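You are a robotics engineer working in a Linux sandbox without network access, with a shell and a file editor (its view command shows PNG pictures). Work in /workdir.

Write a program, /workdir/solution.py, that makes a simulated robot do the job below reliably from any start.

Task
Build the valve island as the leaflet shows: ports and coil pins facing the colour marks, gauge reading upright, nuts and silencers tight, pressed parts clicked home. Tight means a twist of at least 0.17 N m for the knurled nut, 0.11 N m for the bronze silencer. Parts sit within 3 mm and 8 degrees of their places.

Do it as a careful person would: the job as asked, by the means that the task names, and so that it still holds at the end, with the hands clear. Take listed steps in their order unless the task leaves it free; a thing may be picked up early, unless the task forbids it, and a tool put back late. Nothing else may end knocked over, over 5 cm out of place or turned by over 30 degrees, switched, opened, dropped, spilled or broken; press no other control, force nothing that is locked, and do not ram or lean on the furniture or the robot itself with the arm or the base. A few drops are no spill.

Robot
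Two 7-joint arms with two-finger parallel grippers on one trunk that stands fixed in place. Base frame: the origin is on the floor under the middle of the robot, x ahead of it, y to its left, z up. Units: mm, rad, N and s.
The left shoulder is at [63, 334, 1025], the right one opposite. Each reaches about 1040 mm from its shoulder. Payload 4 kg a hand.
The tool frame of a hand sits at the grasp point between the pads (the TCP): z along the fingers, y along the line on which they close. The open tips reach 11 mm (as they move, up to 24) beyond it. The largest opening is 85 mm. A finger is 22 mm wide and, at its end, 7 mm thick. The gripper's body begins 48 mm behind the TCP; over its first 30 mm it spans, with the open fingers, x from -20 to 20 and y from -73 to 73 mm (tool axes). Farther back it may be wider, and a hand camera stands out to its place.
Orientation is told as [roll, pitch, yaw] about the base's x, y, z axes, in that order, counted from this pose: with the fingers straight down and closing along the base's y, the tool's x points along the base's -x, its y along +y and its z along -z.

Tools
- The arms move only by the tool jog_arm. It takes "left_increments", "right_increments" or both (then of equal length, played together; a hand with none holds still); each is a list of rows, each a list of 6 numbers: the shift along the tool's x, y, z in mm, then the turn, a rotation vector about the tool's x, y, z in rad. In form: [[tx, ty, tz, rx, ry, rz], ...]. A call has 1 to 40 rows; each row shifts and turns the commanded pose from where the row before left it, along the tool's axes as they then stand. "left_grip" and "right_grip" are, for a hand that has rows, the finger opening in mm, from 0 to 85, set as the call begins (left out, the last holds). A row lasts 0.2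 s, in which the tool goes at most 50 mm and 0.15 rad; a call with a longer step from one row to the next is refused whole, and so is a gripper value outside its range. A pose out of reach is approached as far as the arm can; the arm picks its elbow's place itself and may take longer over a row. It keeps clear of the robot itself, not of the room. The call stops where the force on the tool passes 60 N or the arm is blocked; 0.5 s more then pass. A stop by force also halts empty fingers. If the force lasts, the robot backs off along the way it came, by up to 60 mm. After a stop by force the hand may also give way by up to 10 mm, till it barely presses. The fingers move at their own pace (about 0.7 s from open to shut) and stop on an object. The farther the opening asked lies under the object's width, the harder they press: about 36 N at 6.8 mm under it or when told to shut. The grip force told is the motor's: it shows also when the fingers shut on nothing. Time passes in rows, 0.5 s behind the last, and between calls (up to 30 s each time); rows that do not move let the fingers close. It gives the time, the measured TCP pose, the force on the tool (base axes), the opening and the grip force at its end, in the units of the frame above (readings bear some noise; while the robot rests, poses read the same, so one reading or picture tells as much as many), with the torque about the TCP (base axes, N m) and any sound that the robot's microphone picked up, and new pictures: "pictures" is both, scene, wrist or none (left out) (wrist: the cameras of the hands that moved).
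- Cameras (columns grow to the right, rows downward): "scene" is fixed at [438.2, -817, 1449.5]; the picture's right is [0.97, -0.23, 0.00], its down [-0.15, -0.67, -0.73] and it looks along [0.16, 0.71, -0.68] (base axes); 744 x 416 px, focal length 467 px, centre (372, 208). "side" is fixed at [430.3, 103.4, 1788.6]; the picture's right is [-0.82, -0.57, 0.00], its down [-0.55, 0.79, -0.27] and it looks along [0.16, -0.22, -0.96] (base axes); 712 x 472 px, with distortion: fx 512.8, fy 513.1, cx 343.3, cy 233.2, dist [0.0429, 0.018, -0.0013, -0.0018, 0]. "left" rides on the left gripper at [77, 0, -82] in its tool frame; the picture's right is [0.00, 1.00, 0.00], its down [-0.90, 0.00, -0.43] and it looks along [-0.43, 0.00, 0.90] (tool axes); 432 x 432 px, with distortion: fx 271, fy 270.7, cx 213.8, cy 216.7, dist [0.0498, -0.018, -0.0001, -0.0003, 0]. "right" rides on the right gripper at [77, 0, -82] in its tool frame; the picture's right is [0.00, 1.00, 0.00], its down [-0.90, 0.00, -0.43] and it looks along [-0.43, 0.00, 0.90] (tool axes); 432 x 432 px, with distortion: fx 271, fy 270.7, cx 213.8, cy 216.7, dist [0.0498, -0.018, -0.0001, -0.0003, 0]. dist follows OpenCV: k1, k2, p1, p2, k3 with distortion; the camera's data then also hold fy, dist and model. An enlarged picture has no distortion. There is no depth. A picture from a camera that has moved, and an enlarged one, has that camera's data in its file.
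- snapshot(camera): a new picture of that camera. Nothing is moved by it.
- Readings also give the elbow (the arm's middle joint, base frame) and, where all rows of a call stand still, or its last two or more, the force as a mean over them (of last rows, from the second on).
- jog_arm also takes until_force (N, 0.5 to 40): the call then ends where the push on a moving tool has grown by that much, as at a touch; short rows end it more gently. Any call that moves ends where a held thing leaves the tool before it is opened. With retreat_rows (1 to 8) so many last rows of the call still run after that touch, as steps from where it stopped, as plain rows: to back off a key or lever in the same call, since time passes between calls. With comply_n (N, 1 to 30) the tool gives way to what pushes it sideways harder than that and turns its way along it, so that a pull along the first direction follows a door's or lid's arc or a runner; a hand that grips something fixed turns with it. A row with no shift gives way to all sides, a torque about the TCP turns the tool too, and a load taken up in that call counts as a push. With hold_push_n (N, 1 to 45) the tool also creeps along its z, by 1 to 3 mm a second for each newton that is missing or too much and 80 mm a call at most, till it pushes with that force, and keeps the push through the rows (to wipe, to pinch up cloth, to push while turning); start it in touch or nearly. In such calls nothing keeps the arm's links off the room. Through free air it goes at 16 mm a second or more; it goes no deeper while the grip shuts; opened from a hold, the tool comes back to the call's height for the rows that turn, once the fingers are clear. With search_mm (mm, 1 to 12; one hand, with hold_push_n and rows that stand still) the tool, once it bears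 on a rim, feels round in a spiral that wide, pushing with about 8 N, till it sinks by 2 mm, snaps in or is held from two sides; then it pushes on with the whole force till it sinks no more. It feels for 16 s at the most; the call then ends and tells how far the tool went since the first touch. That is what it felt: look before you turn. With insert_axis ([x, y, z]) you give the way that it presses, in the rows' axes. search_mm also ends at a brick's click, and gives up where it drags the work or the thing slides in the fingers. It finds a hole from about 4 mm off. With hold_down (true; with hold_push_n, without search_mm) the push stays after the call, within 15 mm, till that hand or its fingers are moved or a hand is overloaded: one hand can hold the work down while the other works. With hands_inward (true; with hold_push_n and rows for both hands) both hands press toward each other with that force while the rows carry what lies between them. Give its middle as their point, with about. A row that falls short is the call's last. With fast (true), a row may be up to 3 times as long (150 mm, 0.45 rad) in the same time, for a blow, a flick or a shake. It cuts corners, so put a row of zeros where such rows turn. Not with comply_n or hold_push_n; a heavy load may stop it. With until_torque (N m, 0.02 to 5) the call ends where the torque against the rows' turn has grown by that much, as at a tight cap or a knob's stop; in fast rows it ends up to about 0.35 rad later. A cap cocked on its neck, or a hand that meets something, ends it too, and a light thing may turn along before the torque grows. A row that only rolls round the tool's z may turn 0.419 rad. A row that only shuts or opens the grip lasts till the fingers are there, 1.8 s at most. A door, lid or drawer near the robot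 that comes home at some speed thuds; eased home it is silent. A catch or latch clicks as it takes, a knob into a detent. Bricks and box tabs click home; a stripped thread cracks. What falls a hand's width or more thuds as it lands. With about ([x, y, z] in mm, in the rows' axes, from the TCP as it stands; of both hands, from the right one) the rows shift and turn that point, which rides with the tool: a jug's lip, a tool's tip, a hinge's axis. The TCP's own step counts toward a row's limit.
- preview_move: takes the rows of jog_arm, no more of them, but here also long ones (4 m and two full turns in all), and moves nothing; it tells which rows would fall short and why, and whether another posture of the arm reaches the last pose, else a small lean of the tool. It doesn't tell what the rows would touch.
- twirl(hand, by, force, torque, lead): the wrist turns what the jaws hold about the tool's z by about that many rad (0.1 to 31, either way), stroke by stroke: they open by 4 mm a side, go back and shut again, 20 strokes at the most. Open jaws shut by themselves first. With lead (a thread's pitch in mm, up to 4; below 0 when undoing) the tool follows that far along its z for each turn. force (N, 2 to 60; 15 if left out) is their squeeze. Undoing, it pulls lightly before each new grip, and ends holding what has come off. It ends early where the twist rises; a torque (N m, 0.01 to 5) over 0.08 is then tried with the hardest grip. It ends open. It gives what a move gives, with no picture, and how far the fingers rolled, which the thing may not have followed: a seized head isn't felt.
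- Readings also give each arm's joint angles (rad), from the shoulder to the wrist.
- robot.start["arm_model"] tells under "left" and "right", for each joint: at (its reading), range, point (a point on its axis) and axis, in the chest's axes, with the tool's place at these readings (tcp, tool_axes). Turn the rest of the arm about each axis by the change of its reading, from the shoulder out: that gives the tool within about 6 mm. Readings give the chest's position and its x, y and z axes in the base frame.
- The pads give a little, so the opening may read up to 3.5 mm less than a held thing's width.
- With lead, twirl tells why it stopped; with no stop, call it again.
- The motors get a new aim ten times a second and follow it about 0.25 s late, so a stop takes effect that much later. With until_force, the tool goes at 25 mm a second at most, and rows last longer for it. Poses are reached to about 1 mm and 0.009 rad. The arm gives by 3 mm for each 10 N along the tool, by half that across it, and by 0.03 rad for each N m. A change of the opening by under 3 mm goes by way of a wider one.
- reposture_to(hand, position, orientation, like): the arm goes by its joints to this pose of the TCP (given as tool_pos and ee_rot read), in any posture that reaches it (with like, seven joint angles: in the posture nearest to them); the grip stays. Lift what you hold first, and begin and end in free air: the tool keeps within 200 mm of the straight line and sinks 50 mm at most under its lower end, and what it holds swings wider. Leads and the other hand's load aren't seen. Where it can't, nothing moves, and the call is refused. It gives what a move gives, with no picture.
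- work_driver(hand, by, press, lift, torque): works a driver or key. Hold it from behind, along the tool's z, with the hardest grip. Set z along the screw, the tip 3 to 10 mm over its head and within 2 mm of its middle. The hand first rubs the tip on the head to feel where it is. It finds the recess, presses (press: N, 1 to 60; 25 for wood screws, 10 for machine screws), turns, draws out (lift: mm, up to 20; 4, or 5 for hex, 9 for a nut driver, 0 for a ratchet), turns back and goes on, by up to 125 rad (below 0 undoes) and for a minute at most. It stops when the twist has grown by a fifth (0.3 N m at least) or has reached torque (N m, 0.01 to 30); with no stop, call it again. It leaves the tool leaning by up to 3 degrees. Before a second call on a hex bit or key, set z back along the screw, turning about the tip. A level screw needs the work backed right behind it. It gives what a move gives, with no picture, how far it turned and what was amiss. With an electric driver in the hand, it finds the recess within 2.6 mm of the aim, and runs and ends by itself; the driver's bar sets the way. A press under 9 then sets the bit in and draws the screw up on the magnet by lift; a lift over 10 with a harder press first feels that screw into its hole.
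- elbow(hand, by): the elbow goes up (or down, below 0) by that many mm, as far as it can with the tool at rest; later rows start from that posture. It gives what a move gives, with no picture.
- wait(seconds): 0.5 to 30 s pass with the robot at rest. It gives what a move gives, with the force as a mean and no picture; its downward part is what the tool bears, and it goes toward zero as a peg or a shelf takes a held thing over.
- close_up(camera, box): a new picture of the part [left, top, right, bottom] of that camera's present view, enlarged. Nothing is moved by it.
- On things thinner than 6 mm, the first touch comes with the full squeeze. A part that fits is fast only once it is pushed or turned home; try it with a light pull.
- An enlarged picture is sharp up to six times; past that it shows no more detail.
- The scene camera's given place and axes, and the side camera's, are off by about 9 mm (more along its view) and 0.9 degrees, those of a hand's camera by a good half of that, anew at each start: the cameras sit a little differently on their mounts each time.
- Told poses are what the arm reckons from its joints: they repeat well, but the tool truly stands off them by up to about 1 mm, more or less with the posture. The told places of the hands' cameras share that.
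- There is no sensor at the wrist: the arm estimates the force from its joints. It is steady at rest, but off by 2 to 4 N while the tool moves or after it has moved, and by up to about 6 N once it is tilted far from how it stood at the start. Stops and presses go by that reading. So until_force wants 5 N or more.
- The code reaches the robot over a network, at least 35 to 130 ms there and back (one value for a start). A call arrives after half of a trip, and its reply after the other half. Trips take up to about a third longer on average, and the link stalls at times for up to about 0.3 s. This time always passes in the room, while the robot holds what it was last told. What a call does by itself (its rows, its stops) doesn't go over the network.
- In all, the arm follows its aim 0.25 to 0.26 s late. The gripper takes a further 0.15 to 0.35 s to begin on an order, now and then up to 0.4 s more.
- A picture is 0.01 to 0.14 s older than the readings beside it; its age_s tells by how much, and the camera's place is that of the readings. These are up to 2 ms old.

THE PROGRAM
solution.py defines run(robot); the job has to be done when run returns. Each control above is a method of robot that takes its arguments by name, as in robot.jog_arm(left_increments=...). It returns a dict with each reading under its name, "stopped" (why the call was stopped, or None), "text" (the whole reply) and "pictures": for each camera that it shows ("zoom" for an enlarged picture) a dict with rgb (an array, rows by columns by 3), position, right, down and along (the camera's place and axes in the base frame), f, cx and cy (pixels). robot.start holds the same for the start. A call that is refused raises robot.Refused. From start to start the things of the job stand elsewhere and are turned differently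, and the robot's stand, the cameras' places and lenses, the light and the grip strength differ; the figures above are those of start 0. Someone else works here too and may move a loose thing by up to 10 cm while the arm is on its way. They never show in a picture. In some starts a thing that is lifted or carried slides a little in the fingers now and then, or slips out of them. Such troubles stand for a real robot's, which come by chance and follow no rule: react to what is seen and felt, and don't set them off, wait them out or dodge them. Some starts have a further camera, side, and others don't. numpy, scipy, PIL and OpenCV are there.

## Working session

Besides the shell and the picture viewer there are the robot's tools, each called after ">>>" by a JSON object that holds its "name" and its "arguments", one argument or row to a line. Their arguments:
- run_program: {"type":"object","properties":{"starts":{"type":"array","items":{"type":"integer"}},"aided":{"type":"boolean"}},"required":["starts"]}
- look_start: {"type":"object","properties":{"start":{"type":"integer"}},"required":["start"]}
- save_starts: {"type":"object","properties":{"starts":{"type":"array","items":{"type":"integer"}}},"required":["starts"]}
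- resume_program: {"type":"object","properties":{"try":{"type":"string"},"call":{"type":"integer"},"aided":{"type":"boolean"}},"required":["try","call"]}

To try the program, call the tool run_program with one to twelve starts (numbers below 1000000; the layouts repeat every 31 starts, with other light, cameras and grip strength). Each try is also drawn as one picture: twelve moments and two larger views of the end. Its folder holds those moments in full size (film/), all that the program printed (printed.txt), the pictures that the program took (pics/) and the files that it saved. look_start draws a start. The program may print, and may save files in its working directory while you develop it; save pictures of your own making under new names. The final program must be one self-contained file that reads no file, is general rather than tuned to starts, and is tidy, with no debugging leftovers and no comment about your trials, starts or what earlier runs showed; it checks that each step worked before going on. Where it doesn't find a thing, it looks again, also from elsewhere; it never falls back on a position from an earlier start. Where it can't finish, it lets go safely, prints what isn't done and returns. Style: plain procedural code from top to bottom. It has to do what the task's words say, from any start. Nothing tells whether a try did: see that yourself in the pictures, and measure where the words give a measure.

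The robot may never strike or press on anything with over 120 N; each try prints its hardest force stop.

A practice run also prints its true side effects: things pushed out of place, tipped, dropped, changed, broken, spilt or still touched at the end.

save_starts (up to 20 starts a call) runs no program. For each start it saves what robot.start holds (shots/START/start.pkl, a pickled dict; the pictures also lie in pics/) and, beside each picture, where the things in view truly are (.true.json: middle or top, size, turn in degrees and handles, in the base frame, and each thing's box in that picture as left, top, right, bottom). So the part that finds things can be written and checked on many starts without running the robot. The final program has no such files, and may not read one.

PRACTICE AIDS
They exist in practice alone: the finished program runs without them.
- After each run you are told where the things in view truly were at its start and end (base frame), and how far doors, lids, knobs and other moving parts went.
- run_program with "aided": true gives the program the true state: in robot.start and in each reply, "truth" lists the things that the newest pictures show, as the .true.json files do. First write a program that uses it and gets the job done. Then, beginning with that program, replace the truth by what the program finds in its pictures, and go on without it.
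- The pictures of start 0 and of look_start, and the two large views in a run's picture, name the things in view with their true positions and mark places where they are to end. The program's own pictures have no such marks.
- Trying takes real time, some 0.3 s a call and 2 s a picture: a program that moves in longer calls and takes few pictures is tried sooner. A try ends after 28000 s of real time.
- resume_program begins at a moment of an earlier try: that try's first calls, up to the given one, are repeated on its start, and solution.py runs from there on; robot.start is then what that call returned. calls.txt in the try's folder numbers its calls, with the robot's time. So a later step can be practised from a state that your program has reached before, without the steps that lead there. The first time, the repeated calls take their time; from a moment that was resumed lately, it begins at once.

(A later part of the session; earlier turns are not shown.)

>>> {"name": "run_program", "arguments": {
  "starts": [248,251,252,254,256,259,260,261,262,263,274,277]
}}

```text
start 248: the program ran to its end; ended at 1258 s after 738 calls; force stops 0; side effects: none; picture: runs/054_start248/film.png
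truly, at the start (base frame, mm): solenoid coil middle [629.0, -87.0, 755.0], turned 36.0 degrees; solenoid coil middle [588.0, 8.0, 755.0], turned -8.0 degrees; solenoid coil middle [705.0, -51.0, 755.0], turned 1.0 degrees; solenoid coil middle [608.0, -329.0, 755.0], turned 146.0 degrees; red valve middle [551.0, 256.0, 775.0], turned 1.0 degrees; knurled nut middle [599.0, 90.0, 747.0], turned -144.0 degrees; yellow valve middle [757.0, 208.0, 775.0], turned -78.0 degrees; knurled nut middle [827.0, -303.0, 747.0], turned 104.0 degrees; green valve middle [657.0, 256.0, 775.0], turned -27.0 degrees; knurled nut middle [577.0, -220.0, 747.0], turned -6.0 degrees; blue valve middle [864.0, 210.0, 775.0], turned -128.0 degrees; knurled nut middle [688.0, -126.0, 747.0], turned -78.0 degrees; blanking plate middle [573.0, -452.0, 748.0], turned 67.0 degrees; bronze silencer middle [664.0, -446.0, 762.0], turned 87.0 degrees; bronze silencer middle [526.0, -331.0, 762.0], turned 21.0 degrees; air coupling middle [572.0, -139.0, 766.0], turned -69.0 degrees
truly, at the end (base frame, mm): solenoid coil middle [770.0, 29.0, 819.0], turned -91.0 degrees; solenoid coil middle [770.0, 83.0, 819.0], turned -90.0 degrees; solenoid coil middle [770.0, -80.0, 819.0], turned -91.0 degrees; solenoid coil middle [769.0, -25.0, 819.0], turned -90.0 degrees; red valve middle [764.0, 82.0, 811.0], turned -89.0 degrees; knurled nut middle [776.0, 82.0, 842.0], turned -102.0 degrees; yellow valve middle [764.0, 28.0, 811.0], turned -90.0 degrees; knurled nut middle [776.0, -80.0, 842.0], turned 59.0 degrees; green valve middle [764.0, -26.0, 811.0], turned -90.0 degrees; knurled nut middle [776.0, 28.0, 842.0], turned -39.0 degrees; blue valve middle [764.0, -80.0, 811.0], turned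 -89.0 degrees; knurled nut middle [776.0, -26.0, 842.0], turned -101.0 degrees; blanking plate middle [768.0, -134.0, 784.0], turned 90.0 degrees; bronze silencer middle [742.0, -188.0, 790.0], turned 116.0 degrees; bronze silencer middle [794.0, -188.0, 790.0], turned 1.0 degrees; air coupling middle [739.0, -245.0, 791.0], turned -101.0 degrees
The valve island is built.
t 1258 real 1840 cpu 178 ['#58 stopped in row 23 (right hand): the held thing lef', '0red valvex2', '#135 stopped in row 7 (left hand): the held thing left ', '#149 stopped in row 8 (left hand): the held thing left ', '#163 stopped in row 27 (left hand): the held thing left', '3blue valvex4', '8coilx3']

start 251: the program ran to its end; ended at 1070 s after 572 calls; force stops 0; side effects: none; picture: runs/054_start251/film.png
truly, at the start (base frame, mm): solenoid coil middle [471.0, -90.0, 755.0], turned -107.0 degrees; solenoid coil middle [547.0, -37.0, 755.0], turned -13.0 degrees; solenoid coil middle [539.0, 236.0, 755.0], turned 115.0 degrees; solenoid coil middle [536.0, -246.0, 755.0], turned -159.0 degrees; red valve middle [637.0, 270.0, 775.0], turned 102.0 degrees; knurled nut middle [620.0, -198.0, 747.0], turned -81.0 degrees; yellow valve middle [791.0, 303.0, 775.0], turned 156.0 degrees; knurled nut middle [566.0, 15.0, 747.0], turned -111.0 degrees; green valve middle [618.0, 450.0, 775.0], turned 120.0 degrees; knurled nut middle [462.0, -200.0, 747.0], turned -62.0 degrees; blue valve middle [494.0, 33.0, 775.0], turned -110.0 degrees; knurled nut middle [574.0, 115.0, 747.0], turned 119.0 degrees; blanking plate middle [534.0, -393.0, 748.0], turned 39.0 degrees; bronze silencer middle [554.0, -180.0, 762.0], turned -23.0 degrees; bronze silencer middle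 [487.0, -282.0, 762.0], turned 150.0 degrees; air coupling middle [545.0, -131.0, 766.0], turned 131.0 degrees
truly, at the end (base frame, mm): solenoid coil middle [669.0, 182.0, 819.0], turned -91.0 degrees; solenoid coil middle [670.0, 73.0, 819.0], turned -90.0 degrees; solenoid coil middle [669.0, 128.0, 819.0], turned -90.0 degrees; solenoid coil middle [670.0, 20.0, 819.0], turned -90.0 degrees; red valve middle [664.0, 182.0, 811.0], turned -90.0 degrees; knurled nut middle [676.0, 20.0, 842.0], turned -114.0 degrees; yellow valve middle [664.0, 128.0, 811.0], turned -90.0 degrees; knurled nut middle [676.0, 182.0, 842.0], turned -83.0 degrees; green valve middle [664.0, 74.0, 811.0], turned -90.0 degrees; knurled nut middle [676.0, 74.0, 842.0], turned -83.0 degrees; blue valve middle [664.0, 20.0, 811.0], turned -90.0 degrees; knurled nut middle [676.0, 128.0, 842.0], turned 131.0 degrees; blanking plate middle [668.0, -34.0, 784.0], turned -90.0 degrees; bronze silencer middle [694.0, -88.0, 790.0], turned -23.0 degrees; bronze silencer middle [642.0, -88.0, 790.0], turned 160.0 degrees; air coupling middle [639.0, -145.0, 791.0], turned 122.0 degrees
The valve island is built.
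t 1070 real 1576 cpu 220 []

start 252: the program ran to its end; ended at 1346 s after 704 calls; force stops 0; side effects: none; picture: runs/054_start252/film.png
truly, at the start (base frame, mm): solenoid coil middle [902.0, 262.0, 755.0], turned 163.0 degrees; solenoid coil middle [507.0, 272.0, 755.0], turned 100.0 degrees; solenoid coil middle [581.0, -261.0, 755.0], turned -106.0 degrees; solenoid coil middle [721.0, 222.0, 755.0], turned -140.0 degrees; red valve middle [555.0, 72.0, 775.0], turned 48.0 degrees; knurled nut middle [596.0, -85.0, 747.0], turned 9.0 degrees; yellow valve middle [566.0, 182.0, 775.0], turned 59.0 degrees; knurled nut middle [493.0, -332.0, 747.0], turned -75.0 degrees; green valve middle [609.0, 361.0, 775.0], turned 78.0 degrees; knurled nut middle [861.0, -426.0, 747.0], turned -63.0 degrees; blue valve middle [649.0, 63.0, 775.0], turned 3.0 degrees; knurled nut middle [737.0, -488.0, 747.0], turned -98.0 degrees; blanking plate middle [651.0, -454.0, 748.0], turned 172.0 degrees; bronze silencer middle [564.0, -394.0, 762.0], turned -65.0 degrees; bronze silencer middle [710.0, -239.0, 762.0], turned -110.0 degrees; air coupling middle [530.0, -92.0, 766.0], turned 17.0 degrees
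truly, at the end (base frame, mm): solenoid coil middle [720.0, -30.0, 819.0], turned -91.0 degrees; solenoid coil middle [720.0, 132.0, 819.0], turned -90.0 degrees; solenoid coil middle [719.0, 78.0, 819.0], turned -90.0 degrees; solenoid coil middle [719.0, 24.0, 819.0], turned -90.0 degrees; red valve middle [714.0, 132.0, 811.0], turned -90.0 degrees; knurled nut middle [726.0, 132.0, 842.0], turned 66.0 degrees; yellow valve middle [714.0, 78.0, 811.0], turned -90.0 degrees; knurled nut middle [726.0, 78.0, 842.0], turned -87.0 degrees; green valve middle [714.0, 24.0, 811.0], turned -90.0 degrees; knurled nut middle [726.0, -30.0, 842.0], turned -16.0 degrees; blue valve middle [714.0, -30.0, 811.0], turned -90.0 degrees; knurled nut middle [726.0, 24.0, 842.0], turned -84.0 degrees; blanking plate middle [718.0, -84.0, 784.0], turned 90.0 degrees; bronze silencer middle [744.0, -138.0, 790.0], turned -65.0 degrees; bronze silencer middle [692.0, -138.0, 790.0], turned -128.0 degrees; air coupling middle [689.0, -195.0, 790.0], turned -13.0 degrees
The valve island is built.
t 1346 real 2029 cpu 226 ['5coilx2', '#235 stopped in row 2 (left hand): the held thing left ', '#253 stopped in row 7 (right hand): the held thing left', '8coilx5', '14silencerx2']

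start 254: the program ran to its end; ended at 1414 s after 756 calls; force stops 0; side effects: none; picture: runs/054_start254/film.png
truly, at the start (base frame, mm): solenoid coil middle [626.0, -12.0, 755.0], turned -111.0 degrees; solenoid coil middle [509.0, 71.0, 755.0], turned 153.0 degrees; solenoid coil middle [544.0, -131.0, 755.0], turned -137.0 degrees; solenoid coil middle [645.0, -156.0, 755.0], turned 64.0 degrees; red valve middle [774.0, 243.0, 775.0], turned 145.0 degrees; knurled nut middle [574.0, 114.0, 747.0], turned -105.0 degrees; yellow valve middle [573.0, 414.0, 775.0], turned -170.0 degrees; knurled nut middle [577.0, -238.0, 747.0], turned 28.0 degrees; green valve middle [835.0, 400.0, 775.0], turned 69.0 degrees; knurled nut middle [786.0, -190.0, 747.0], turned -167.0 degrees; blue valve middle [627.0, 314.0, 775.0], turned 20.0 degrees; knurled nut middle [539.0, -288.0, 747.0], turned 157.0 degrees; blanking plate middle [555.0, -360.0, 748.0], turned -108.0 degrees; bronze silencer middle [628.0, -257.0, 762.0], turned -113.0 degrees; bronze silencer middle [644.0, -331.0, 762.0], turned 0.0 degrees; air coupling middle [643.0, 55.0, 766.0], turned 165.0 degrees
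truly, at the end (base frame, mm): solenoid coil middle [720.0, 132.0, 819.0], turned -90.0 degrees; solenoid coil middle [720.0, 78.0, 819.0], turned -90.0 degrees; solenoid coil middle [719.0, 24.0, 819.0], turned -90.0 degrees; solenoid coil middle [719.0, -30.0, 819.0], turned -91.0 degrees; red valve middle [714.0, 132.0, 811.0], turned -90.0 degrees; knurled nut middle [726.0, 24.0, 842.0], turned -179.0 degrees; yellow valve middle [714.0, 78.0, 811.0], turned -89.0 degrees; knurled nut middle [726.0, 132.0, 842.0], turned 53.0 degrees; green valve middle [714.0, 24.0, 811.0], turned -90.0 degrees; knurled nut middle [726.0, -30.0, 842.0], turned 27.0 degrees; blue valve middle [714.0, -30.0, 811.0], turned -90.0 degrees; knurled nut middle [726.0, 78.0, 842.0], turned 148.0 degrees; blanking plate middle [718.0, -84.0, 784.0], turned -90.0 degrees; bronze silencer middle [692.0, -138.0, 790.0], turned -83.0 degrees; bronze silencer middle [744.0, -138.0, 790.0], turned 0.0 degrees; air coupling middle [196.0, -38.0, 57.0], turned 143.0 degrees
Not done: no loose coupling was found; still to be fitted: coupling.
t 1414 real 2161 cpu 284 ['#95 stopped in row 7 (left hand): the held thing left ', '2green valvex2', '#252 stopped in row 13 (left hand): the held thing left', '9nutx3', '#423 stopped in row 8 (right hand): the held thing left', '11nutx3', '12nutx2', '15gaugex2', '#699 stopped in row 22 (right hand): the held thing lef']

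start 256: the program ran to its end; ended at 1268 s after 649 calls; force stops 0; side effects: none; picture: runs/054_start256/film.png
truly, at the start (base frame, mm): solenoid coil middle [510.0, 254.0, 755.0], turned 151.0 degrees; solenoid coil middle [656.0, 341.0, 755.0], turned -95.0 degrees; solenoid coil middle [599.0, -70.0, 755.0], turned -129.0 degrees; solenoid coil middle [578.0, -128.0, 755.0], turned -14.0 degrees; red valve middle [617.0, -9.0, 775.0], turned 108.0 degrees; knurled nut middle [572.0, -349.0, 747.0], turned 91.0 degrees; yellow valve middle [657.0, 229.0, 775.0], turned -1.0 degrees; knurled nut middle [505.0, -329.0, 747.0], turned 119.0 degrees; green valve middle [787.0, 180.0, 775.0], turned 163.0 degrees; knurled nut middle [672.0, -562.0, 747.0], turned 163.0 degrees; blue valve middle [557.0, 69.0, 775.0], turned 36.0 degrees; knurled nut middle [625.0, -149.0, 747.0], turned 87.0 degrees; blanking plate middle [792.0, -559.0, 748.0], turned -148.0 degrees; bronze silencer middle [847.0, -473.0, 762.0], turned 153.0 degrees; bronze silencer middle [740.0, -299.0, 751.0], turned 14.0 degrees; air coupling middle [608.0, -200.0, 751.0], turned -100.0 degrees
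truly, at the end (base frame, mm): solenoid coil middle [719.0, -79.0, 819.0], turned -90.0 degrees; solenoid coil middle [719.0, 29.0, 819.0], turned -91.0 degrees; solenoid coil middle [719.0, 82.0, 819.0], turned -91.0 degrees; solenoid coil middle [719.0, -26.0, 819.0], turned -90.0 degrees; red valve middle [714.0, 82.0, 811.0], turned -90.0 degrees; knurled nut middle [726.0, -80.0, 842.0], turned 64.0 degrees; yellow valve middle [714.0, 28.0, 811.0], turned -90.0 degrees; knurled nut middle [726.0, 28.0, 842.0], turned 92.0 degrees; green valve middle [714.0, -26.0, 811.0], turned -90.0 degrees; knurled nut middle [726.0, -26.0, 842.0], turned -169.0 degrees; blue valve middle [714.0, -80.0, 811.0], turned -90.0 degrees; knurled nut middle [726.0, 82.0, 842.0], turned 111.0 degrees; blanking plate middle [718.0, -134.0, 784.0], turned -90.0 degrees; bronze silencer middle [744.0, -188.0, 790.0], turned -136.0 degrees; bronze silencer middle [692.0, -188.0, 790.0], turned -90.0 degrees; air coupling middle [688.0, -246.0, 790.0], turned 87.0 degrees
The valve island is built.
t 1268 real 1988 cpu 258 ['14silencerx2', '15gaugex4']

start 259: the program ran to its end; ended at 1059 s after 558 calls; force stops 0; side effects: none; picture: runs/054_start259/film.png
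truly, at the start (base frame, mm): solenoid coil middle [583.0, 86.0, 755.0], turned 58.0 degrees; solenoid coil middle [608.0, 157.0, 755.0], turned -62.0 degrees; solenoid coil middle [462.0, 174.0, 755.0], turned 171.0 degrees; solenoid coil middle [668.0, 167.0, 755.0], turned 42.0 degrees; red valve middle [535.0, 270.0, 775.0], turned -104.0 degrees; knurled nut middle [557.0, -324.0, 747.0], turned 165.0 degrees; yellow valve middle [723.0, 308.0, 775.0], turned -127.0 degrees; knurled nut middle [570.0, -271.0, 747.0], turned -10.0 degrees; green valve middle [756.0, 230.0, 775.0], turned 89.0 degrees; knurled nut middle [698.0, -527.0, 747.0], turned -18.0 degrees; blue valve middle [501.0, 353.0, 775.0], turned 162.0 degrees; knurled nut middle [787.0, -502.0, 747.0], turned 116.0 degrees; blanking plate middle [481.0, -110.0, 748.0], turned -139.0 degrees; bronze silencer middle [455.0, -178.0, 762.0], turned 123.0 degrees; bronze silencer middle [454.0, -334.0, 762.0], turned 99.0 degrees; air coupling middle [694.0, -322.0, 766.0], turned 150.0 degrees
truly, at the end (base frame, mm): solenoid coil middle [669.0, -25.0, 819.0], turned -90.0 degrees; solenoid coil middle [670.0, 28.0, 819.0], turned -90.0 degrees; solenoid coil middle [669.0, 82.0, 819.0], turned -90.0 degrees; solenoid coil middle [670.0, -79.0, 819.0], turned -91.0 degrees; red valve middle [664.0, 82.0, 811.0], turned -90.0 degrees; knurled nut middle [676.0, -26.0, 842.0], turned 145.0 degrees; yellow valve middle [664.0, 28.0, 811.0], turned -90.0 degrees; knurled nut middle [676.0, 82.0, 842.0], turned -19.0 degrees; green valve middle [664.0, -26.0, 811.0], turned -90.0 degrees; knurled nut middle [676.0, 28.0, 842.0], turned 1.0 degrees; blue valve middle [664.0, -80.0, 811.0],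 turned -90.0 degrees; knurled nut middle [676.0, -80.0, 842.0], turned 159.0 degrees; blanking plate middle [668.0, -134.0, 784.0], turned 90.0 degrees; bronze silencer middle [694.0, -188.0, 790.0], turned 114.0 degrees; bronze silencer middle [642.0, -188.0, 790.0], turned 119.0 degrees; air coupling middle [638.0, -246.0, 790.0], turned 158.0 degrees
The valve island is built.
t 1058 real 1632 cpu 243 ['#76 stopped in row 12 (left hand): the held thing left', '1yellow valvex2', '2green valvex2', '8coilx2']

start 260: the program ran to its end; ended at 1299 s after 723 calls; force stops 0; side effects: none; picture: runs/054_start260/film.png
truly, at the start (base frame, mm): solenoid coil middle [628.0, 386.0, 755.0], turned -38.0 degrees; solenoid coil middle [579.0, -133.0, 755.0], turned 97.0 degrees; solenoid coil middle [638.0, 36.0, 755.0], turned 86.0 degrees; solenoid coil middle [581.0, -13.0, 755.0], turned 5.0 degrees; red valve middle [575.0, 257.0, 775.0], turned -27.0 degrees; knurled nut middle [704.0, 105.0, 747.0], turned 116.0 degrees; yellow valve middle [894.0, 380.0, 775.0], turned -52.0 degrees; knurled nut middle [644.0, -49.0, 747.0], turned -58.0 degrees; green valve middle [751.0, 323.0, 775.0], turned -112.0 degrees; knurled nut middle [538.0, -78.0, 747.0], turned -146.0 degrees; blue valve middle [720.0, 245.0, 775.0], turned 101.0 degrees; knurled nut middle [631.0, -145.0, 747.0], turned -64.0 degrees; blanking plate middle [556.0, -294.0, 748.0], turned 135.0 degrees; bronze silencer middle [659.0, -97.0, 762.0], turned -47.0 degrees; bronze silencer middle [581.0, -226.0, 762.0], turned -55.0 degrees; air coupling middle [701.0, -195.0, 766.0], turned 63.0 degrees
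truly, at the end (base frame, mm): solenoid coil middle [769.0, 132.0, 819.0], turned -91.0 degrees; solenoid coil middle [770.0, 24.0, 819.0], turned -90.0 degrees; solenoid coil middle [770.0, -30.0, 819.0], turned -91.0 degrees; solenoid coil middle [770.0, 78.0, 819.0], turned -91.0 degrees; red valve middle [764.0, 132.0, 811.0], turned -90.0 degrees; knurled nut middle [776.0, -30.0, 842.0], turned 81.0 degrees; yellow valve middle [764.0, 78.0, 811.0], turned -91.0 degrees; knurled nut middle [776.0, 132.0, 842.0], turned -21.0 degrees; green valve middle [764.0, 24.0, 811.0], turned -90.0 degrees; knurled nut middle [776.0, 78.0, 842.0], turned -89.0 degrees; blue valve middle [764.0, -30.0, 811.0], turned -90.0 degrees; knurled nut middle [776.0, 24.0, 842.0], turned -51.0 degrees; blanking plate middle [768.0, -84.0, 784.0], turned 90.0 degrees; bronze silencer middle [742.0, -138.0, 790.0], turned -57.0 degrees; bronze silencer middle [794.0, -138.0, 790.0], turned -66.0 degrees; air coupling middle [739.0, -196.0, 791.0], turned 73.0 degrees
The valve island is built.
t 1299 real 1961 cpu 211 ['3blue valvex3', '7coilx2', '8coilx2']

start 261: the program ran to its end; ended at 1269 s after 715 calls; force stops 0; side effects: none; picture: runs/054_start261/film.png
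truly, at the start (base frame, mm): solenoid coil middle [655.0, 249.0, 755.0], turned 85.0 degrees; solenoid coil middle [575.0, -235.0, 755.0], turned -153.0 degrees; solenoid coil middle [637.0, 139.0, 755.0], turned -174.0 degrees; solenoid coil middle [585.0, -443.0, 755.0], turned -104.0 degrees; red valve middle [744.0, 167.0, 775.0], turned 92.0 degrees; knurled nut middle [555.0, -90.0, 747.0], turned 57.0 degrees; yellow valve middle [789.0, 260.0, 775.0], turned 138.0 degrees; knurled nut middle [534.0, -368.0, 747.0], turned -31.0 degrees; green valve middle [598.0, 381.0, 775.0], turned 22.0 degrees; knurled nut middle [599.0, -37.0, 747.0], turned -149.0 degrees; blue valve middle [521.0, 34.0, 775.0], turned -156.0 degrees; knurled nut middle [654.0, -81.0, 747.0], turned 60.0 degrees; blanking plate middle [894.0, -416.0, 748.0], turned -25.0 degrees; bronze silencer middle [789.0, -330.0, 762.0], turned -15.0 degrees; bronze silencer middle [534.0, -436.0, 762.0], turned -90.0 degrees; air coupling middle [654.0, -263.0, 766.0], turned 162.0 degrees
truly, at the end (base frame, mm): solenoid coil middle [719.0, -26.0, 819.0], turned -91.0 degrees; solenoid coil middle [720.0, 82.0, 819.0], turned -91.0 degrees; solenoid coil middle [719.0, -80.0, 819.0], turned -90.0 degrees; solenoid coil middle [720.0, 28.0, 819.0], turned -91.0 degrees; red valve middle [714.0, 82.0, 811.0], turned -90.0 degrees; knurled nut middle [726.0, 82.0, 842.0], turned 109.0 degrees; yellow valve middle [714.0, 28.0, 811.0], turned -90.0 degrees; knurled nut middle [726.0, -26.0, 842.0], turned -39.0 degrees; green valve middle [714.0, -26.0, 811.0], turned -90.0 degrees; knurled nut middle [726.0, 28.0, 842.0], turned -117.0 degrees; blue valve middle [714.0, -80.0, 811.0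], turned -90.0 degrees; knurled nut middle [726.0, -80.0, 842.0], turned 91.0 degrees; blanking plate middle [718.0, -134.0, 784.0], turned 90.0 degrees; bronze silencer middle [692.0, -188.0, 790.0], turned 16.0 degrees; bronze silencer middle [744.0, -188.0, 790.0], turned -69.0 degrees; air coupling middle [689.0, -246.0, 790.0], turned -157.0 degrees
The valve island is built.
t 1269 real 1996 cpu 237 ['0red valvex2', '1yellow valvex2', '5coilx2']

start 262: the program ran to its end; ended at 1291 s after 676 calls; force stops 0; side effects: none; picture: runs/054_start262/film.png
truly, at the start (base frame, mm): solenoid coil middle [628.0, 56.0, 755.0], turned 78.0 degrees; solenoid coil middle [532.0, -360.0, 755.0], turned 0.0 degrees; solenoid coil middle [584.0, -296.0, 755.0], turned 180.0 degrees; solenoid coil middle [499.0, 58.0, 755.0], turned -166.0 degrees; red valve middle [603.0, 131.0, 775.0], turned 75.0 degrees; knurled nut middle [544.0, -309.0, 747.0], turned 4.0 degrees; yellow valve middle [596.0, 248.0, 775.0], turned -67.0 degrees; knurled nut middle [556.0, -545.0, 747.0], turned 149.0 degrees; green valve middle [772.0, 324.0, 775.0], turned 131.0 degrees; knurled nut middle [582.0, -48.0, 747.0], turned -95.0 degrees; blue valve middle [807.0, 163.0, 775.0], turned -77.0 degrees; knurled nut middle [554.0, -446.0, 747.0], turned 80.0 degrees; blanking plate middle [638.0, -394.0, 748.0], turned -58.0 degrees; bronze silencer middle [640.0, -203.0, 762.0], turned -24.0 degrees; bronze silencer middle [609.0, -553.0, 762.0], turned -93.0 degrees; air coupling middle [890.0, -380.0, 751.0], turned -85.0 degrees
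truly, at the end (base frame, mm): solenoid coil middle [720.0, -76.0, 819.0], turned -91.0 degrees; solenoid coil middle [719.0, -130.0, 819.0], turned -90.0 degrees; solenoid coil middle [719.0, -21.0, 819.0], turned -91.0 degrees; solenoid coil middle [720.0, 32.0, 819.0], turned -90.0 degrees; red valve middle [714.0, 32.0, 811.0], turned -90.0 degrees; knurled nut middle [726.0, -22.0, 842.0], turned -11.0 degrees; yellow valve middle [714.0, -22.0, 811.0], turned -90.0 degrees; knurled nut middle [726.0, -130.0, 842.0], turned 144.0 degrees; green valve middle [714.0, -76.0, 811.0], turned -90.0 degrees; knurled nut middle [726.0, 32.0, 842.0], turned -66.0 degrees; blue valve middle [714.0, -130.0, 811.0], turned -90.0 degrees; knurled nut middle [726.0, -76.0, 842.0], turned 66.0 degrees; blanking plate middle [718.0, -184.0, 784.0], turned -90.0 degrees; bronze silencer middle [692.0, -238.0, 790.0], turned 6.0 degrees; bronze silencer middle [744.0, -238.0, 790.0], turned -53.0 degrees; air coupling middle [910.0, -353.0, 753.0], turned 29.0 degrees
Not done: the coupling could not be fitted; still to be fitted: coupling.
t 1291 real 2091 cpu 348 ['2green valvex2', '6coilx2', '7coilx2']

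start 263: the program ran to its end; ended at 1289 s after 652 calls; force stops 0; side effects: none; picture: runs/054_start263/film.png
truly, at the start (base frame, mm): solenoid coil middle [671.0, 290.0, 755.0], turned 63.0 degrees; solenoid coil middle [691.0, 360.0, 755.0], turned 151.0 degrees; solenoid coil middle [528.0, -12.0, 755.0], turned -144.0 degrees; solenoid coil middle [490.0, -104.0, 755.0], turned 59.0 degrees; red valve middle [436.0, 206.0, 775.0], turned 175.0 degrees; knurled nut middle [718.0, -203.0, 747.0], turned -135.0 degrees; yellow valve middle [772.0, 334.0, 775.0], turned 100.0 degrees; knurled nut middle [448.0, -201.0, 747.0], turned -179.0 degrees; green valve middle [444.0, 128.0, 775.0], turned 92.0 degrees; knurled nut middle [409.0, -87.0, 747.0], turned 59.0 degrees; blue valve middle [617.0, 354.0, 775.0], turned 63.0 degrees; knurled nut middle [802.0, -380.0, 747.0], turned -105.0 degrees; blanking plate middle [421.0, -305.0, 748.0], turned -175.0 degrees; bronze silencer middle [583.0, -376.0, 762.0], turned -52.0 degrees; bronze silencer middle [667.0, -197.0, 762.0], turned -29.0 degrees; air coupling middle [701.0, -112.0, 764.0], turned 11.0 degrees
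truly, at the end (base frame, mm): solenoid coil middle [620.0, 20.0, 819.0], turned -91.0 degrees; solenoid coil middle [619.0, 128.0, 819.0], turned -90.0 degrees; solenoid coil middle [620.0, 182.0, 819.0], turned -90.0 degrees; solenoid coil middle [619.0, 75.0, 819.0], turned -90.0 degrees; red valve middle [614.0, 182.0, 811.0], turned -90.0 degrees; knurled nut middle [626.0, 74.0, 842.0], turned -77.0 degrees; yellow valve middle [614.0, 128.0, 811.0], turned -91.0 degrees; knurled nut middle [626.0, 182.0, 842.0], turned -135.0 degrees; green valve middle [614.0, 74.0, 811.0], turned -90.0 degrees; knurled nut middle [626.0, 20.0, 842.0], turned 96.0 degrees; blue valve middle [614.0, 20.0, 811.0], turned -90.0 degrees; knurled nut middle [626.0, 128.0, 842.0], turned -52.0 degrees; blanking plate middle [618.0, -34.0, 784.0], turned 90.0 degrees; bronze silencer middle [644.0, -88.0, 790.0], turned -52.0 degrees; bronze silencer middle [592.0, -88.0, 790.0], turned -29.0 degrees; air coupling middle [588.0, -146.0, 790.0], turned -20.0 degrees
The valve island is built.
t 1289 real 2004 cpu 276 ['#115 stopped in row 20 (left hand): the held thing left', '3blue valvex2', '#242 stopped in row 20 (right hand): the held thing lef', '8coilx4', '9nutx2']

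start 274: the program ran to its end; ended at 1447 s after 730 calls; force stops 0; side effects: none; picture: runs/054_start274/film.png
truly, at the start (base frame, mm): solenoid coil middle [518.0, 163.0, 755.0], turned 98.0 degrees; solenoid coil middle [447.0, -12.0, 755.0], turned 154.0 degrees; solenoid coil middle [455.0, 113.0, 755.0], turned -100.0 degrees; solenoid coil middle [439.0, -274.0, 755.0], turned 159.0 degrees; red valve middle [661.0, 171.0, 775.0], turned 124.0 degrees; knurled nut middle [574.0, -376.0, 747.0], turned -48.0 degrees; yellow valve middle [809.0, 167.0, 775.0], turned -34.0 degrees; knurled nut middle [543.0, -67.0, 747.0], turned 42.0 degrees; green valve middle [554.0, 37.0, 775.0], turned 55.0 degrees; knurled nut middle [553.0, -216.0, 747.0], turned -155.0 degrees; blue valve middle [579.0, 263.0, 775.0], turned 64.0 degrees; knurled nut middle [617.0, -587.0, 747.0], turned -81.0 degrees; blanking plate middle [823.0, -518.0, 748.0], turned 38.0 degrees; bronze silencer middle [794.0, -442.0, 762.0], turned -178.0 degrees; bronze silencer middle [471.0, -394.0, 762.0], turned 5.0 degrees; air coupling middle [520.0, -348.0, 766.0], turned -155.0 degrees
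truly, at the end (base frame, mm): solenoid coil middle [669.0, -76.0, 819.0], turned -90.0 degrees; solenoid coil middle [670.0, 32.0, 819.0], turned -90.0 degrees; solenoid coil middle [669.0, -130.0, 819.0], turned -90.0 degrees; solenoid coil middle [669.0, -22.0, 819.0], turned -90.0 degrees; red valve middle [664.0, 32.0, 811.0], turned -90.0 degrees; knurled nut middle [676.0, -130.0, 842.0], turned -49.0 degrees; yellow valve middle [664.0, -22.0, 811.0], turned -90.0 degrees; knurled nut middle [676.0, 32.0, 842.0], turned 39.0 degrees; green valve middle [664.0, -76.0, 811.0], turned -90.0 degrees; knurled nut middle [676.0, -76.0, 842.0], turned 175.0 degrees; blue valve middle [664.0, -130.0, 811.0], turned -91.0 degrees; knurled nut middle [676.0, -22.0, 842.0], turned -57.0 degrees; blanking plate middle [668.0, -184.0, 784.0], turned 89.0 degrees; bronze silencer middle [642.0, -238.0, 790.0], turned -108.0 degrees; bronze silencer middle [694.0, -238.0, 790.0], turned 15.0 degrees; air coupling middle [639.0, -295.0, 791.0], turned -152.0 degrees
The valve island is built.
t 1447 real 2225 cpu 318 ['3blue valvex2', '#201 stopped in row 8 (left hand): the held thing left ', '6coilx2', '#271 stopped in row 8 (right hand): the held thing left', '#323 stopped in row 11 (right hand): the held thing lef', '#337 stopped in row 13 (right hand): the held thing lef', '8coilx8']

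start 277: the program ran to its end; ended at 1199 s after 663 calls; force stops 0; side effects: none; picture: runs/054_start277/film.png
truly, at the start (base frame, mm): solenoid coil middle [521.0, 83.0, 755.0], turned -151.0 degrees; solenoid coil middle [561.0, 142.0, 755.0], turned -94.0 degrees; solenoid coil middle [500.0, 154.0, 755.0], turned -77.0 degrees; solenoid coil middle [617.0, 170.0, 755.0], turned -75.0 degrees; red valve middle [517.0, 371.0, 775.0], turned 117.0 degrees; knurled nut middle [617.0, -246.0, 747.0], turned 86.0 degrees; yellow valve middle [705.0, 394.0, 775.0], turned -62.0 degrees; knurled nut middle [546.0, 273.0, 747.0], turned 167.0 degrees; green valve middle [760.0, 486.0, 775.0], turned 110.0 degrees; knurled nut middle [609.0, 113.0, 747.0], turned 176.0 degrees; blue valve middle [733.0, 306.0, 775.0], turned 80.0 degrees; knurled nut middle [632.0, -92.0, 747.0], turned 176.0 degrees; blanking plate middle [547.0, -13.0, 748.0], turned 24.0 degrees; bronze silencer middle [535.0, -222.0, 762.0], turned 109.0 degrees; bronze silencer middle [748.0, -356.0, 762.0], turned -92.0 degrees; air coupling middle [570.0, 70.0, 766.0], turned 165.0 degrees
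truly, at the end (base frame, mm): solenoid coil middle [719.0, 232.0, 819.0], turned -91.0 degrees; solenoid coil middle [719.0, 178.0, 819.0], turned -91.0 degrees; solenoid coil middle [719.0, 70.0, 819.0], turned -90.0 degrees; solenoid coil middle [719.0, 124.0, 819.0], turned -91.0 degrees; red valve middle [714.0, 232.0, 811.0], turned -90.0 degrees; knurled nut middle [726.0, 124.0, 842.0], turned 69.0 degrees; yellow valve middle [714.0, 178.0, 811.0], turned -90.0 degrees; knurled nut middle [726.0, 178.0, 842.0], turned -177.0 degrees; green valve middle [714.0, 124.0, 811.0], turned -90.0 degrees; knurled nut middle [726.0, 232.0, 842.0], turned -156.0 degrees; blue valve middle [714.0, 70.0, 811.0], turned -91.0 degrees; knurled nut middle [726.0, 70.0, 842.0], turned 87.0 degrees; blanking plate middle [718.0, 16.0, 784.0], turned -90.0 degrees; bronze silencer middle [692.0, -38.0, 790.0], turned 109.0 degrees; bronze silencer middle [744.0, -38.0, 790.0], turned -62.0 degrees; air coupling middle [688.0, -96.0, 790.0], turned 145.0 degrees
The valve island is built.
t 1199 real 1936 cpu 267 ['2green valvex2', '11nutx2', '#447 stopped in row 8 (left hand): the held thing left ', '#464 stopped in row 12 (left hand): the held thing left', '12nutx3']
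```

```bash
cd /workdir; grep -n "STEP 16" runs/054_start254/log.txt; awk '/== STEP 16/,0' runs/054_start254/log.txt | grep -v propped | cut -c1-230 | head -22; echo; echo 262; awk '/== STEP 0/{exit} {print}' runs/054_start262/log.txt | grep -v propped | cut -c1-200 | tail -12;  awk '/== STEP 16/,0' runs/054_start262/log.txt | grep -v -e propped -e preview | cut -c1-200 | head -50
```

```text
954:== STEP 16 coupling call 688 t 1303.7 real 1990 parts 17
== STEP 16 coupling call 688 t 1303.7 real 1990 parts 17
  #689 park/travel/move {'right': 11} t 1309.3 [450.4, -399.8, 1000.4] 0/5 F [3.8, -1.2, -0.7] M 0.32 w 85.3 0.1 q [-1.1  0.5 -1.2  1.8  0.5  1.2 -0.3] el 1403  
  #690 look_at/can_reach/in_reach preview_move ['every row is in reach']
  #691 look_at/travel/move {'right': 12, 'right_grip': 85.0} t 1313.1 [602.4, 48.6, 865.4] 10/30 F [3.6, -0.6, -2.9] M 0.09 w 85.3 0.1 q [ 0.4  0.8 -0.6  1.5  1.2  0.8 -1.4] el 1305  
  #692 fetch/look_at close_up pic136
  #693 fetch close_up pic137
  #694 fetch/can_reach/in_reach preview_move ['every row is in reach']
>> LEG coupling right c0.3 w23 o37/37 10/20>40/20  [642.23  54.55 740.  ] tilt0 score0.46
  #695 pick_up/travel/move {'right': 3, 'right_grip': 37.0} t 1319.0 [638.6, 52.8, 833.1] 10/20 F [2.5, 0.2, -1.9] M 0.08 w 37.2 0.1 q [ 0.3  1.  -0.7  1.2  1.   1.  -1.1] el 1247  
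  #696 fetch/pick_up/confirm close_up pic138
>> confirm coupling 0.82 1.0 [ 0.06 -0.16 -0.  ]
  #697 fetch/pick_up/feel_way {'right': 11, 'until_force': 10} t 1322.1 [637.9, 53.5, 789.4] 10/20 F [1.0, -0.5, -1.4] M 0.04 w 37.2 0.1 q [ 0.3  1.1 -0.7  1.2  1.1  0.9 -1.1] el 1224  
  #698 fetch/pick_up/set_fingers {'right': 1, 'right_grip': 0.0} t 1323.5 [637.9, 53.6, 789.6] 10/20 F [1.1, -0.6, -1.0] M 0.03 w 22.9 34.2 q [ 0.3  1.1 -0.7  1.2  1.1  0.9 -1.1] el 1224  
  #699 lead_in/carry/move {'right': 22} t 1328.7 [667.8, -211.5, 844.7] 40/20 F [3.1, -1.4, -1.3] M 0.21 w 0.0 25.1 q [-0.4  1.  -1.1  1.5  1.   0.8 -0.1] el 1248 STOP ['stopped in row 22 (right hand): the held thing left the tool
  #700 clear_hand/move {'right': 3} t 1330.0 [666.8, -211.7, 900.5] 40/20 F [3.2, -0.8, -3.0] M 0.33 w 0.0 25.1 q [-0.4  1.  -1.1  1.4  0.9  0.9 -0. ] el 1273  ['heard: thud, thud']
  #701 look_at/can_reach/in_reach preview_move ['every row is in reach']
  #702 look_at/travel/move {'right': 7, 'right_grip': 85.0} t 1332.5 [625.4, -218.2, 925.1] 11/30 F [3.2, -3.7, -2.3] M 0.47 w 85.3 0.0 q [-0.4  0.6 -0.8  1.8  1.1  0.6 -0.9] el 1370  
  #703 clear_hand/look_at close_up pic139
  #704 survey_views/travel/move {'right': 6, 'right_grip': 85.0} t 1335.3 [758.5, -61.2, 941.8] 0/25 F [1.7, -1.8, -1.1] M 0.18 w 85.3 0.0 q [ 0.2  1.  -0.7  0.9  0.9  1.1 -0.9] el 1264  
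  #705 search_bench/survey_views close_up pic140
  #706 survey_views/travel/move {'right': 7, 'right_grip': 85.0} t 1337.7 [518.6, -61.1, 942.9] 0/25 F [3.4, 0.4, -2.3] M 0.12 w 85.3 0.0 q [ 0.2  0.5 -0.8  1.8  1.   0.9 -1.4] el 1387  
  #707 search_bench/survey_views close_up pic141

262
  #36 get_bearings/calibrate/move {'right': 12, 'right_grip': 85.0} t 62.1 [668.0, -103.3, 846.9] -25/40 F [0.1, -1.2, -0.1] M -0.01 w 85.2 0.1 q [ 0.1  1.1 -0.9  1.5  1.6  1.3 -2. ] el 1235  
  #37 get_bearings/calibrate close_up pic15
  #38 get_bearings/calibrate/move {'right': 8, 'right_grip': 85.0} t 64.3 [680.5, -189.8, 868.0] 5/27 F [0.3, 0.1, -0.6] M -0.14 w 85.2 0.0 q [-0.3  1.  -1.2  1.6  1.5  1.  -1.2] el 1247  
  #39 get_bearings/calibrate close_up pic16
  #40 get_bearings/survey_views/move {'right': 4, 'right_grip': 85.0} t 66.7 [713.9, -235.8, 941.4] 0/25 F [0.2, 0.2, -0.9] M -0.03 w 85.2 0.0 q [-0.4  1.  -1.3  1.4  1.3  1.1 -0.9] el 1262  
  #41 get_bearings/survey_views close_up pic17
  #42 get_bearings/survey_views/move {'right': 7, 'right_grip': 85.0} t 68.8 [473.2, -235.2, 941.9] -0/25 F [-0.7, 0.3, -0.3] M -0.13 w 85.2 0.1 q [-0.7  0.6 -1.5  2.1  1.2  1.  -1.5] el 1368  
  #43 get_bearings/survey_views close_up pic18
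  #44 get_bearings/survey_views/move {'right': 8, 'right_grip': 85.0} t 71.1 [474.1, -506.0, 942.6] -0/25 F [-0.1, 0.9, -0.5] M -0.21 w 85.2 0.0 q [-1.5  1.  -1.7  2.   1.2  1.  -0.6] el 1271  
  #45 get_bearings/survey_views close_up pic19
  #46 get_bearings/survey_views/move {'right': 7, 'right_grip': 85.0} t 73.2 [714.2, -504.8, 941.3] 0/25 F [-0.9, 0.0, -1.2] M -0.18 w 85.2 0.0 q [-0.9  1.1 -1.4  1.3  1.3  1.2 -0.4] el 1215  
  #47 get_bearings/survey_views close_up pic20
== STEP 16 coupling call 587 t 1076.0 real 1693 parts 17
  #589 look_at/travel/move {'right': 7, 'right_grip': 85.0} t 1080.0 [825.6, -392.5, 832.3] 11/40 F [1.0, -0.2, 0.4] M 0.11 w 85.2 0.0 q [-0.6  1.2 -1.   1.3  1.3  0.5 -0.5] el 1194  
  #590 fetch/look_at close_up pic116
  #591 fetch close_up pic117
>> nudge True 0.48 [-38.64 -10.35] [ 0.7   0.4  -0.59]
  #593 nudge/travel/set_fingers {'right': 1, 'right_grip': 0.0} t 1090.0 [825.7, -392.4, 832.6] 11/40 F [0.9, 0.1, -0.1] M 0.14 w 0.0 27.9 q [-0.6  1.2 -1.   1.3  1.3  0.5 -0.5] el 1194  
  #594 nudge/travel/move {'right': 7} t 1091.9 [870.2, -386.9, 840.6] 30/54 F [0.5, -0.5, 0.7] M -0.05 w 0.0 28.4 q [-0.7  1.5 -1.4  1.1  1.1  0.5  0.4] el 1060  
  #595 fetch/nudge/feel_way {'right': 21, 'until_force': 5} t 1096.7 [869.8, -387.6, 785.4] 30/54 F [0.5, 0.3, 2.7] M -0.06 w 0.0 24.7 q [-0.7  1.6 -1.4  1.1  1.2  0.4  0.4] el 1023 STOP ["stopped in 
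  #596 fetch/nudge/feel_way {'right': 11, 'until_force': 20} t 1099.4 [831.5, -397.8, 778.3] 30/54 F [2.2, 0.8, 1.5] M -0.09 w 0.0 27.9 q [-0.8  1.6 -1.3  1.3  1.2  0.4  0.3] el 1040  
  #597 fetch/nudge/move {'right': 6} t 1101.2 [835.5, -396.7, 828.6] 30/54 F [0.1, 0.0, -0.8] M -0.19 w 0.0 28.3 q [-0.8  1.5 -1.3  1.3  1.2  0.4  0.3] el 1068  
  #599 look_at/travel/move {'right': 7, 'right_grip': 85.0} t 1104.8 [812.3, -419.5, 841.7] 44/30 F [1.5, 1.0, 0.3] M -0.15 w 85.2 0.0 q [-0.6  1.4 -1.4  0.8  1.   1.1  0.7] el 1105  
  #600 fetch/look_at close_up pic118
  #601 fetch close_up pic119
>> LEG coupling right c31.8 w23 o44/37 -149/-37>80/50 STAGE [ 913.55 -379.17  750.52] tilt88 score0.46
  #603 pick_up/travel/set_fingers {'right': 1, 'right_grip': 44.5} t 1117.9 [812.3, -419.7, 841.5] 44/30 F [1.1, 0.7, 0.5] M -0.12 w 45.2 0.1 q [-0.6  1.4 -1.4  0.8  1.   1.1  0.7] el 1105  
  #604 pick_up/travel/move {'right': 34} t 1125.5 [866.4, -393.8, 799.8] -149/-37 F [0.0, 0.3, 0.6] M -0.13 w 45.2 0.0 q [-0.5  1.4 -1.1  0.6  0.5  1.  -2.4] el 1082  
  #605 fetch/pick_up/confirm close_up pic120
>> confirm coupling 0.6 1.0 [ 0.8  -1.22 -0.  ]
  #606 fetch/pick_up/feel_way {'right': 7, 'until_force': 10} t 1127.6 [868.0, -396.0, 772.6] -148/-37 F [0.6, 0.6, 2.3] M -0.04 w 45.2 0.0 q [-0.5  1.5 -1.1  0.5  0.5  1.  -2.3] el 1060  
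  #607 fetch/pick_up/set_fingers {'right': 1, 'right_grip': 0.0} t 1129.0 [868.3, -397.3, 775.7] -148/-37 F [-0.6, -0.2, 3.3] M -0.12 w 0.0 25.1 q [-0.5  1.5 -1.1  0.5  0.5  1.  -2.3] el 1063  
  #608 pick_up/let_go/set_fingers {'right': 1, 'right_grip': 44.5} t 1130.3 [867.7, -396.2, 772.6] -148/-37 F [0.8, 0.4, 0.3] M -0.02 w 44.8 0.1 q [-0.5  1.5 -1.1  0.5  0.5  1.  -2.3] el 1062  
  #609 pick_up/let_go/move {'right': 2} t 1131.3 [867.8, -396.5, 801.5] -148/-37 F [0.8, -0.8, 0.8] M -0.01 w 44.8 0.1 q [-0.5  1.5 -1.1  0.5  0.5  1.  -2.3] el 1079  
  #611 look_at/travel/set_fingers {'right': 1, 'right_grip': 44.8} t 1134.4 [867.6, -396.8, 800.8] -148/-37 F [0.4, 0.7, 0.9] M -0.1 w 44.8 0.0 q [-0.5  1.5 -1.1  0.5  0.5  1.  -2.3] el 1079  
  #612 look_at/travel/move {'right': 37} t 1142.7 [822.9, -383.9, 833.2] 1/40 F [0.5, 0.3, 0.8] M 0.12 w 44.8 0.0 q [-0.5  1.1 -0.8  1.4  1.4  0.4 -0.9] el 1231  
  #613 look_at/travel/set_fingers {'right': 1, 'right_grip': 85.0} t 1144.0 [822.8, -383.8, 833.6] 1/40 F [1.1, 0.4, 0.4] M 0.05 w 84.8 0.1 q [-0.5  1.1 -0.8  1.4  1.4  0.4 -0.9] el 1231  
  #614 fetch/look_at close_up pic121
  #615 fetch close_up pic122
>> nudge False 40.75 [20.  0.] [ 0.65  0.17 -0.74]
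  #617 nudge/travel/move {'right': 16, 'right_grip': 0.0} t 1154.2 [845.4, -383.8, 818.9] 90/10 F [0.5, 0.4, 0.9] M -0.03 w 0.0 28.3 q [-0.6  1.3 -1.1  1.2  1.4  0.5  0.9] el 1147  
  #618 fetch/nudge/feel_way {'right': 17, 'until_force': 10} t 1158.1 [870.1, -383.2, 767.9] 90/10 F [-0.3, 1.1, 0.7] M -0.28 w 0.0 27.9 q [-0.6  1.4 -1.1  1.1  1.4  0.5  1. ] el 1106  
  #619 fetch/nudge/move {'right': 6} t 1159.9 [866.2, -383.8, 818.5] 90/10 F [0.9, -0.3, -1.2] M -0.18 w 0.0 28.1 q [-0.6  1.3 -1.1  1.1  1.3  0.6  1. ] el 1134  
  #621 look_at/travel/move {'right': 14, 'right_grip': 85.0} t 1165.2 [838.0, -380.9, 881.2] 12/40 F [1.0, 0.7, 0.8] M -0.03 w 85.2 0.0 q [-0.6  1.1 -0.9  1.2  1.1  0.5 -0.3] el 1221  
  #622 fetch/look_at close_up pic123
  #623 fetch close_up pic124
>> nudge False 41.34 [20.  0.] [ 0.58  0.33 -0.74]
  #625 nudge/travel/move {'right': 27, 'right_grip': 0.0} t 1176.6 [863.0, -381.1, 820.7] -90/-19 F [1.2, 0.5, 1.0] M -0.04 w 0.0 27.9 q [-0.6  1.3 -0.9  1.   0.5  0.5 -1.5] el 1155  
  #626 fetch/nudge/feel_way {'right': 17, 'until_force': 10} t 1180.5 [886.8, -381.2, 770.8] -90/-19 F [-1.6, -0.7, 1.2] M -0.12 w 0.0 28.3 q [-0.5  1.4 -0.9  0.9  0.5  0.6 -1.4] el 1107  
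  #627 fetch/nudge/move {'right': 6} t 1182.3 [883.5, -380.5, 820.5] -90/-19 F [0.4, -0.5, 0.7] M -0.21 w 0.0 27.8 q [-0.5  1.3 -0.9  0.9  0.5  0.6 -1.5] el 1140  
  #629 look_at/travel/move {'right': 29, 'right_grip': 85.0} t 1191.1 [865.6, -405.8, 881.4] 38/40 F [-0.7, 0.0, 1.4] M -0.08 w 85.2 0.2 q [-0.6  1.4 -1.5  0.7  1.   1.   0.6] el 1093  
  #630 fetch/look_at close_up pic125
  #631 fetch close_up pic126
  #633 look_at/travel/move {'right': 8, 'right_grip': 85.0} t 1200.6 [847.3, -384.2, 881.7] 18/40 F [1.3, 0.0, -0.3] M -0.13 w 85.2 0.1 q [-0.6  1.2 -1.2  1.1  1.2  0.7 -0.2] el 1165  
  #634 fetch/look_at close_up pic127
  #635 fetch close_up pic128
  #637 look_at/travel/move {'right': 3, 'right_grip': 85.0} t 1207.6 [845.5, -378.5, 880.9] 13/40 F [0.5, -1.2, -0.4] M -0.07 w 85.2 0.0 q [-0.6  1.2 -1.2  1.2  1.3  0.7 -0.4] el 1181  
  #638 fetch/look_at close_up pic129
  #639 fetch close_up pic130
  #641 look_at/travel/move {'right': 11, 'right_grip': 85.0} t 1217.0 [858.1, -406.1, 822.0] 38/50 F [-0.4, 0.3, 0.7] M -0.08 w 85.2 0.0 q [-0.7  1.6 -1.5  1.   1.1  0.8  0.6] el 1027  
  #642 fetch/look_at close_up pic131
  #643 fetch close_up pic132
```

```bash
cd /workdir && python3 dev/pv.py 420 054_start262:116,117,118,119,120,122; grep -n "#595\|#596" runs/054_start262/log.txt; diff src_041/60_planning.py src/60_planning.py | head -150 | grep '^<' | tail -45
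```

```text
822:  #595 fetch/nudge/feel_way {'right': 21, 'until_force': 5} t 1096.7 [869.8, -387.6, 785.4] 30/54 F [0.5, 0.3, 2.7] M -0.06 w 0.0 24.7 q [-0.7  1.6 -1.4  1.1  1.2  0.4  0.4] el 1023 STOP ["stopped in row 21 (right hand): the force on the tool changed by as much as was asked; the commanded pose now lies on the row's line, as far along as the tool g"]
823:  #596 fetch/nudge/feel_way {'right': 11, 'until_force': 20} t 1099.4 [831.5, -397.8, 778.3] 30/54 F [2.2, 0.8, 1.5] M -0.09 w 0.0 27.9 q [-0.8  1.6 -1.3  1.3  1.2  0.4  0.3] el 1040  
<     """Poses that lead the hand, and the points of its load, from start to end over all that is between."""
<     front = world["bench"][0, 3] - 40
<         options.append((max(heights.max(), min(start[2, 3], end[2, 3])) + 40 * len(stops), way + [end]))
<     """The best poses from which to push a part along a frame's x, with their costs for either hand."""
<     costs = np.array([strain(hand, starts, 40) for hand in HANDS]) + np.ravel(costs + swing)
<     reached = np.isfinite(costs).any(0)
<     costs[:, reached] += crowding(starts[reached], 0)
<     best = np.argsort(costs.min(0))[:150]
<     return starts[best], costs[:, best]
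<     return np.minimum(costs, 25).mean() + push[0, 3] / 25
<     """Ways to push a part that can't be gripped to where it can, with shut fingers; the best first."""
<     options = [(frame[:3, 0], *push_starts(part, frame, tools, costs)) for frame in frames]
<         for length in range(5, 161, 5):
<             if not len(points) or depth_in_terrain(push[None], points, 0)[0] > 0:
<             if not np.isfinite(costs).any():
<             plans.append({"cost": costs.min() + awkwardness(part, push) + length / 30, "hand": HANDS[h],
<                           "course": [shift(z=50) @ starts[index], starts[index], ends[index]], "push": push})
```

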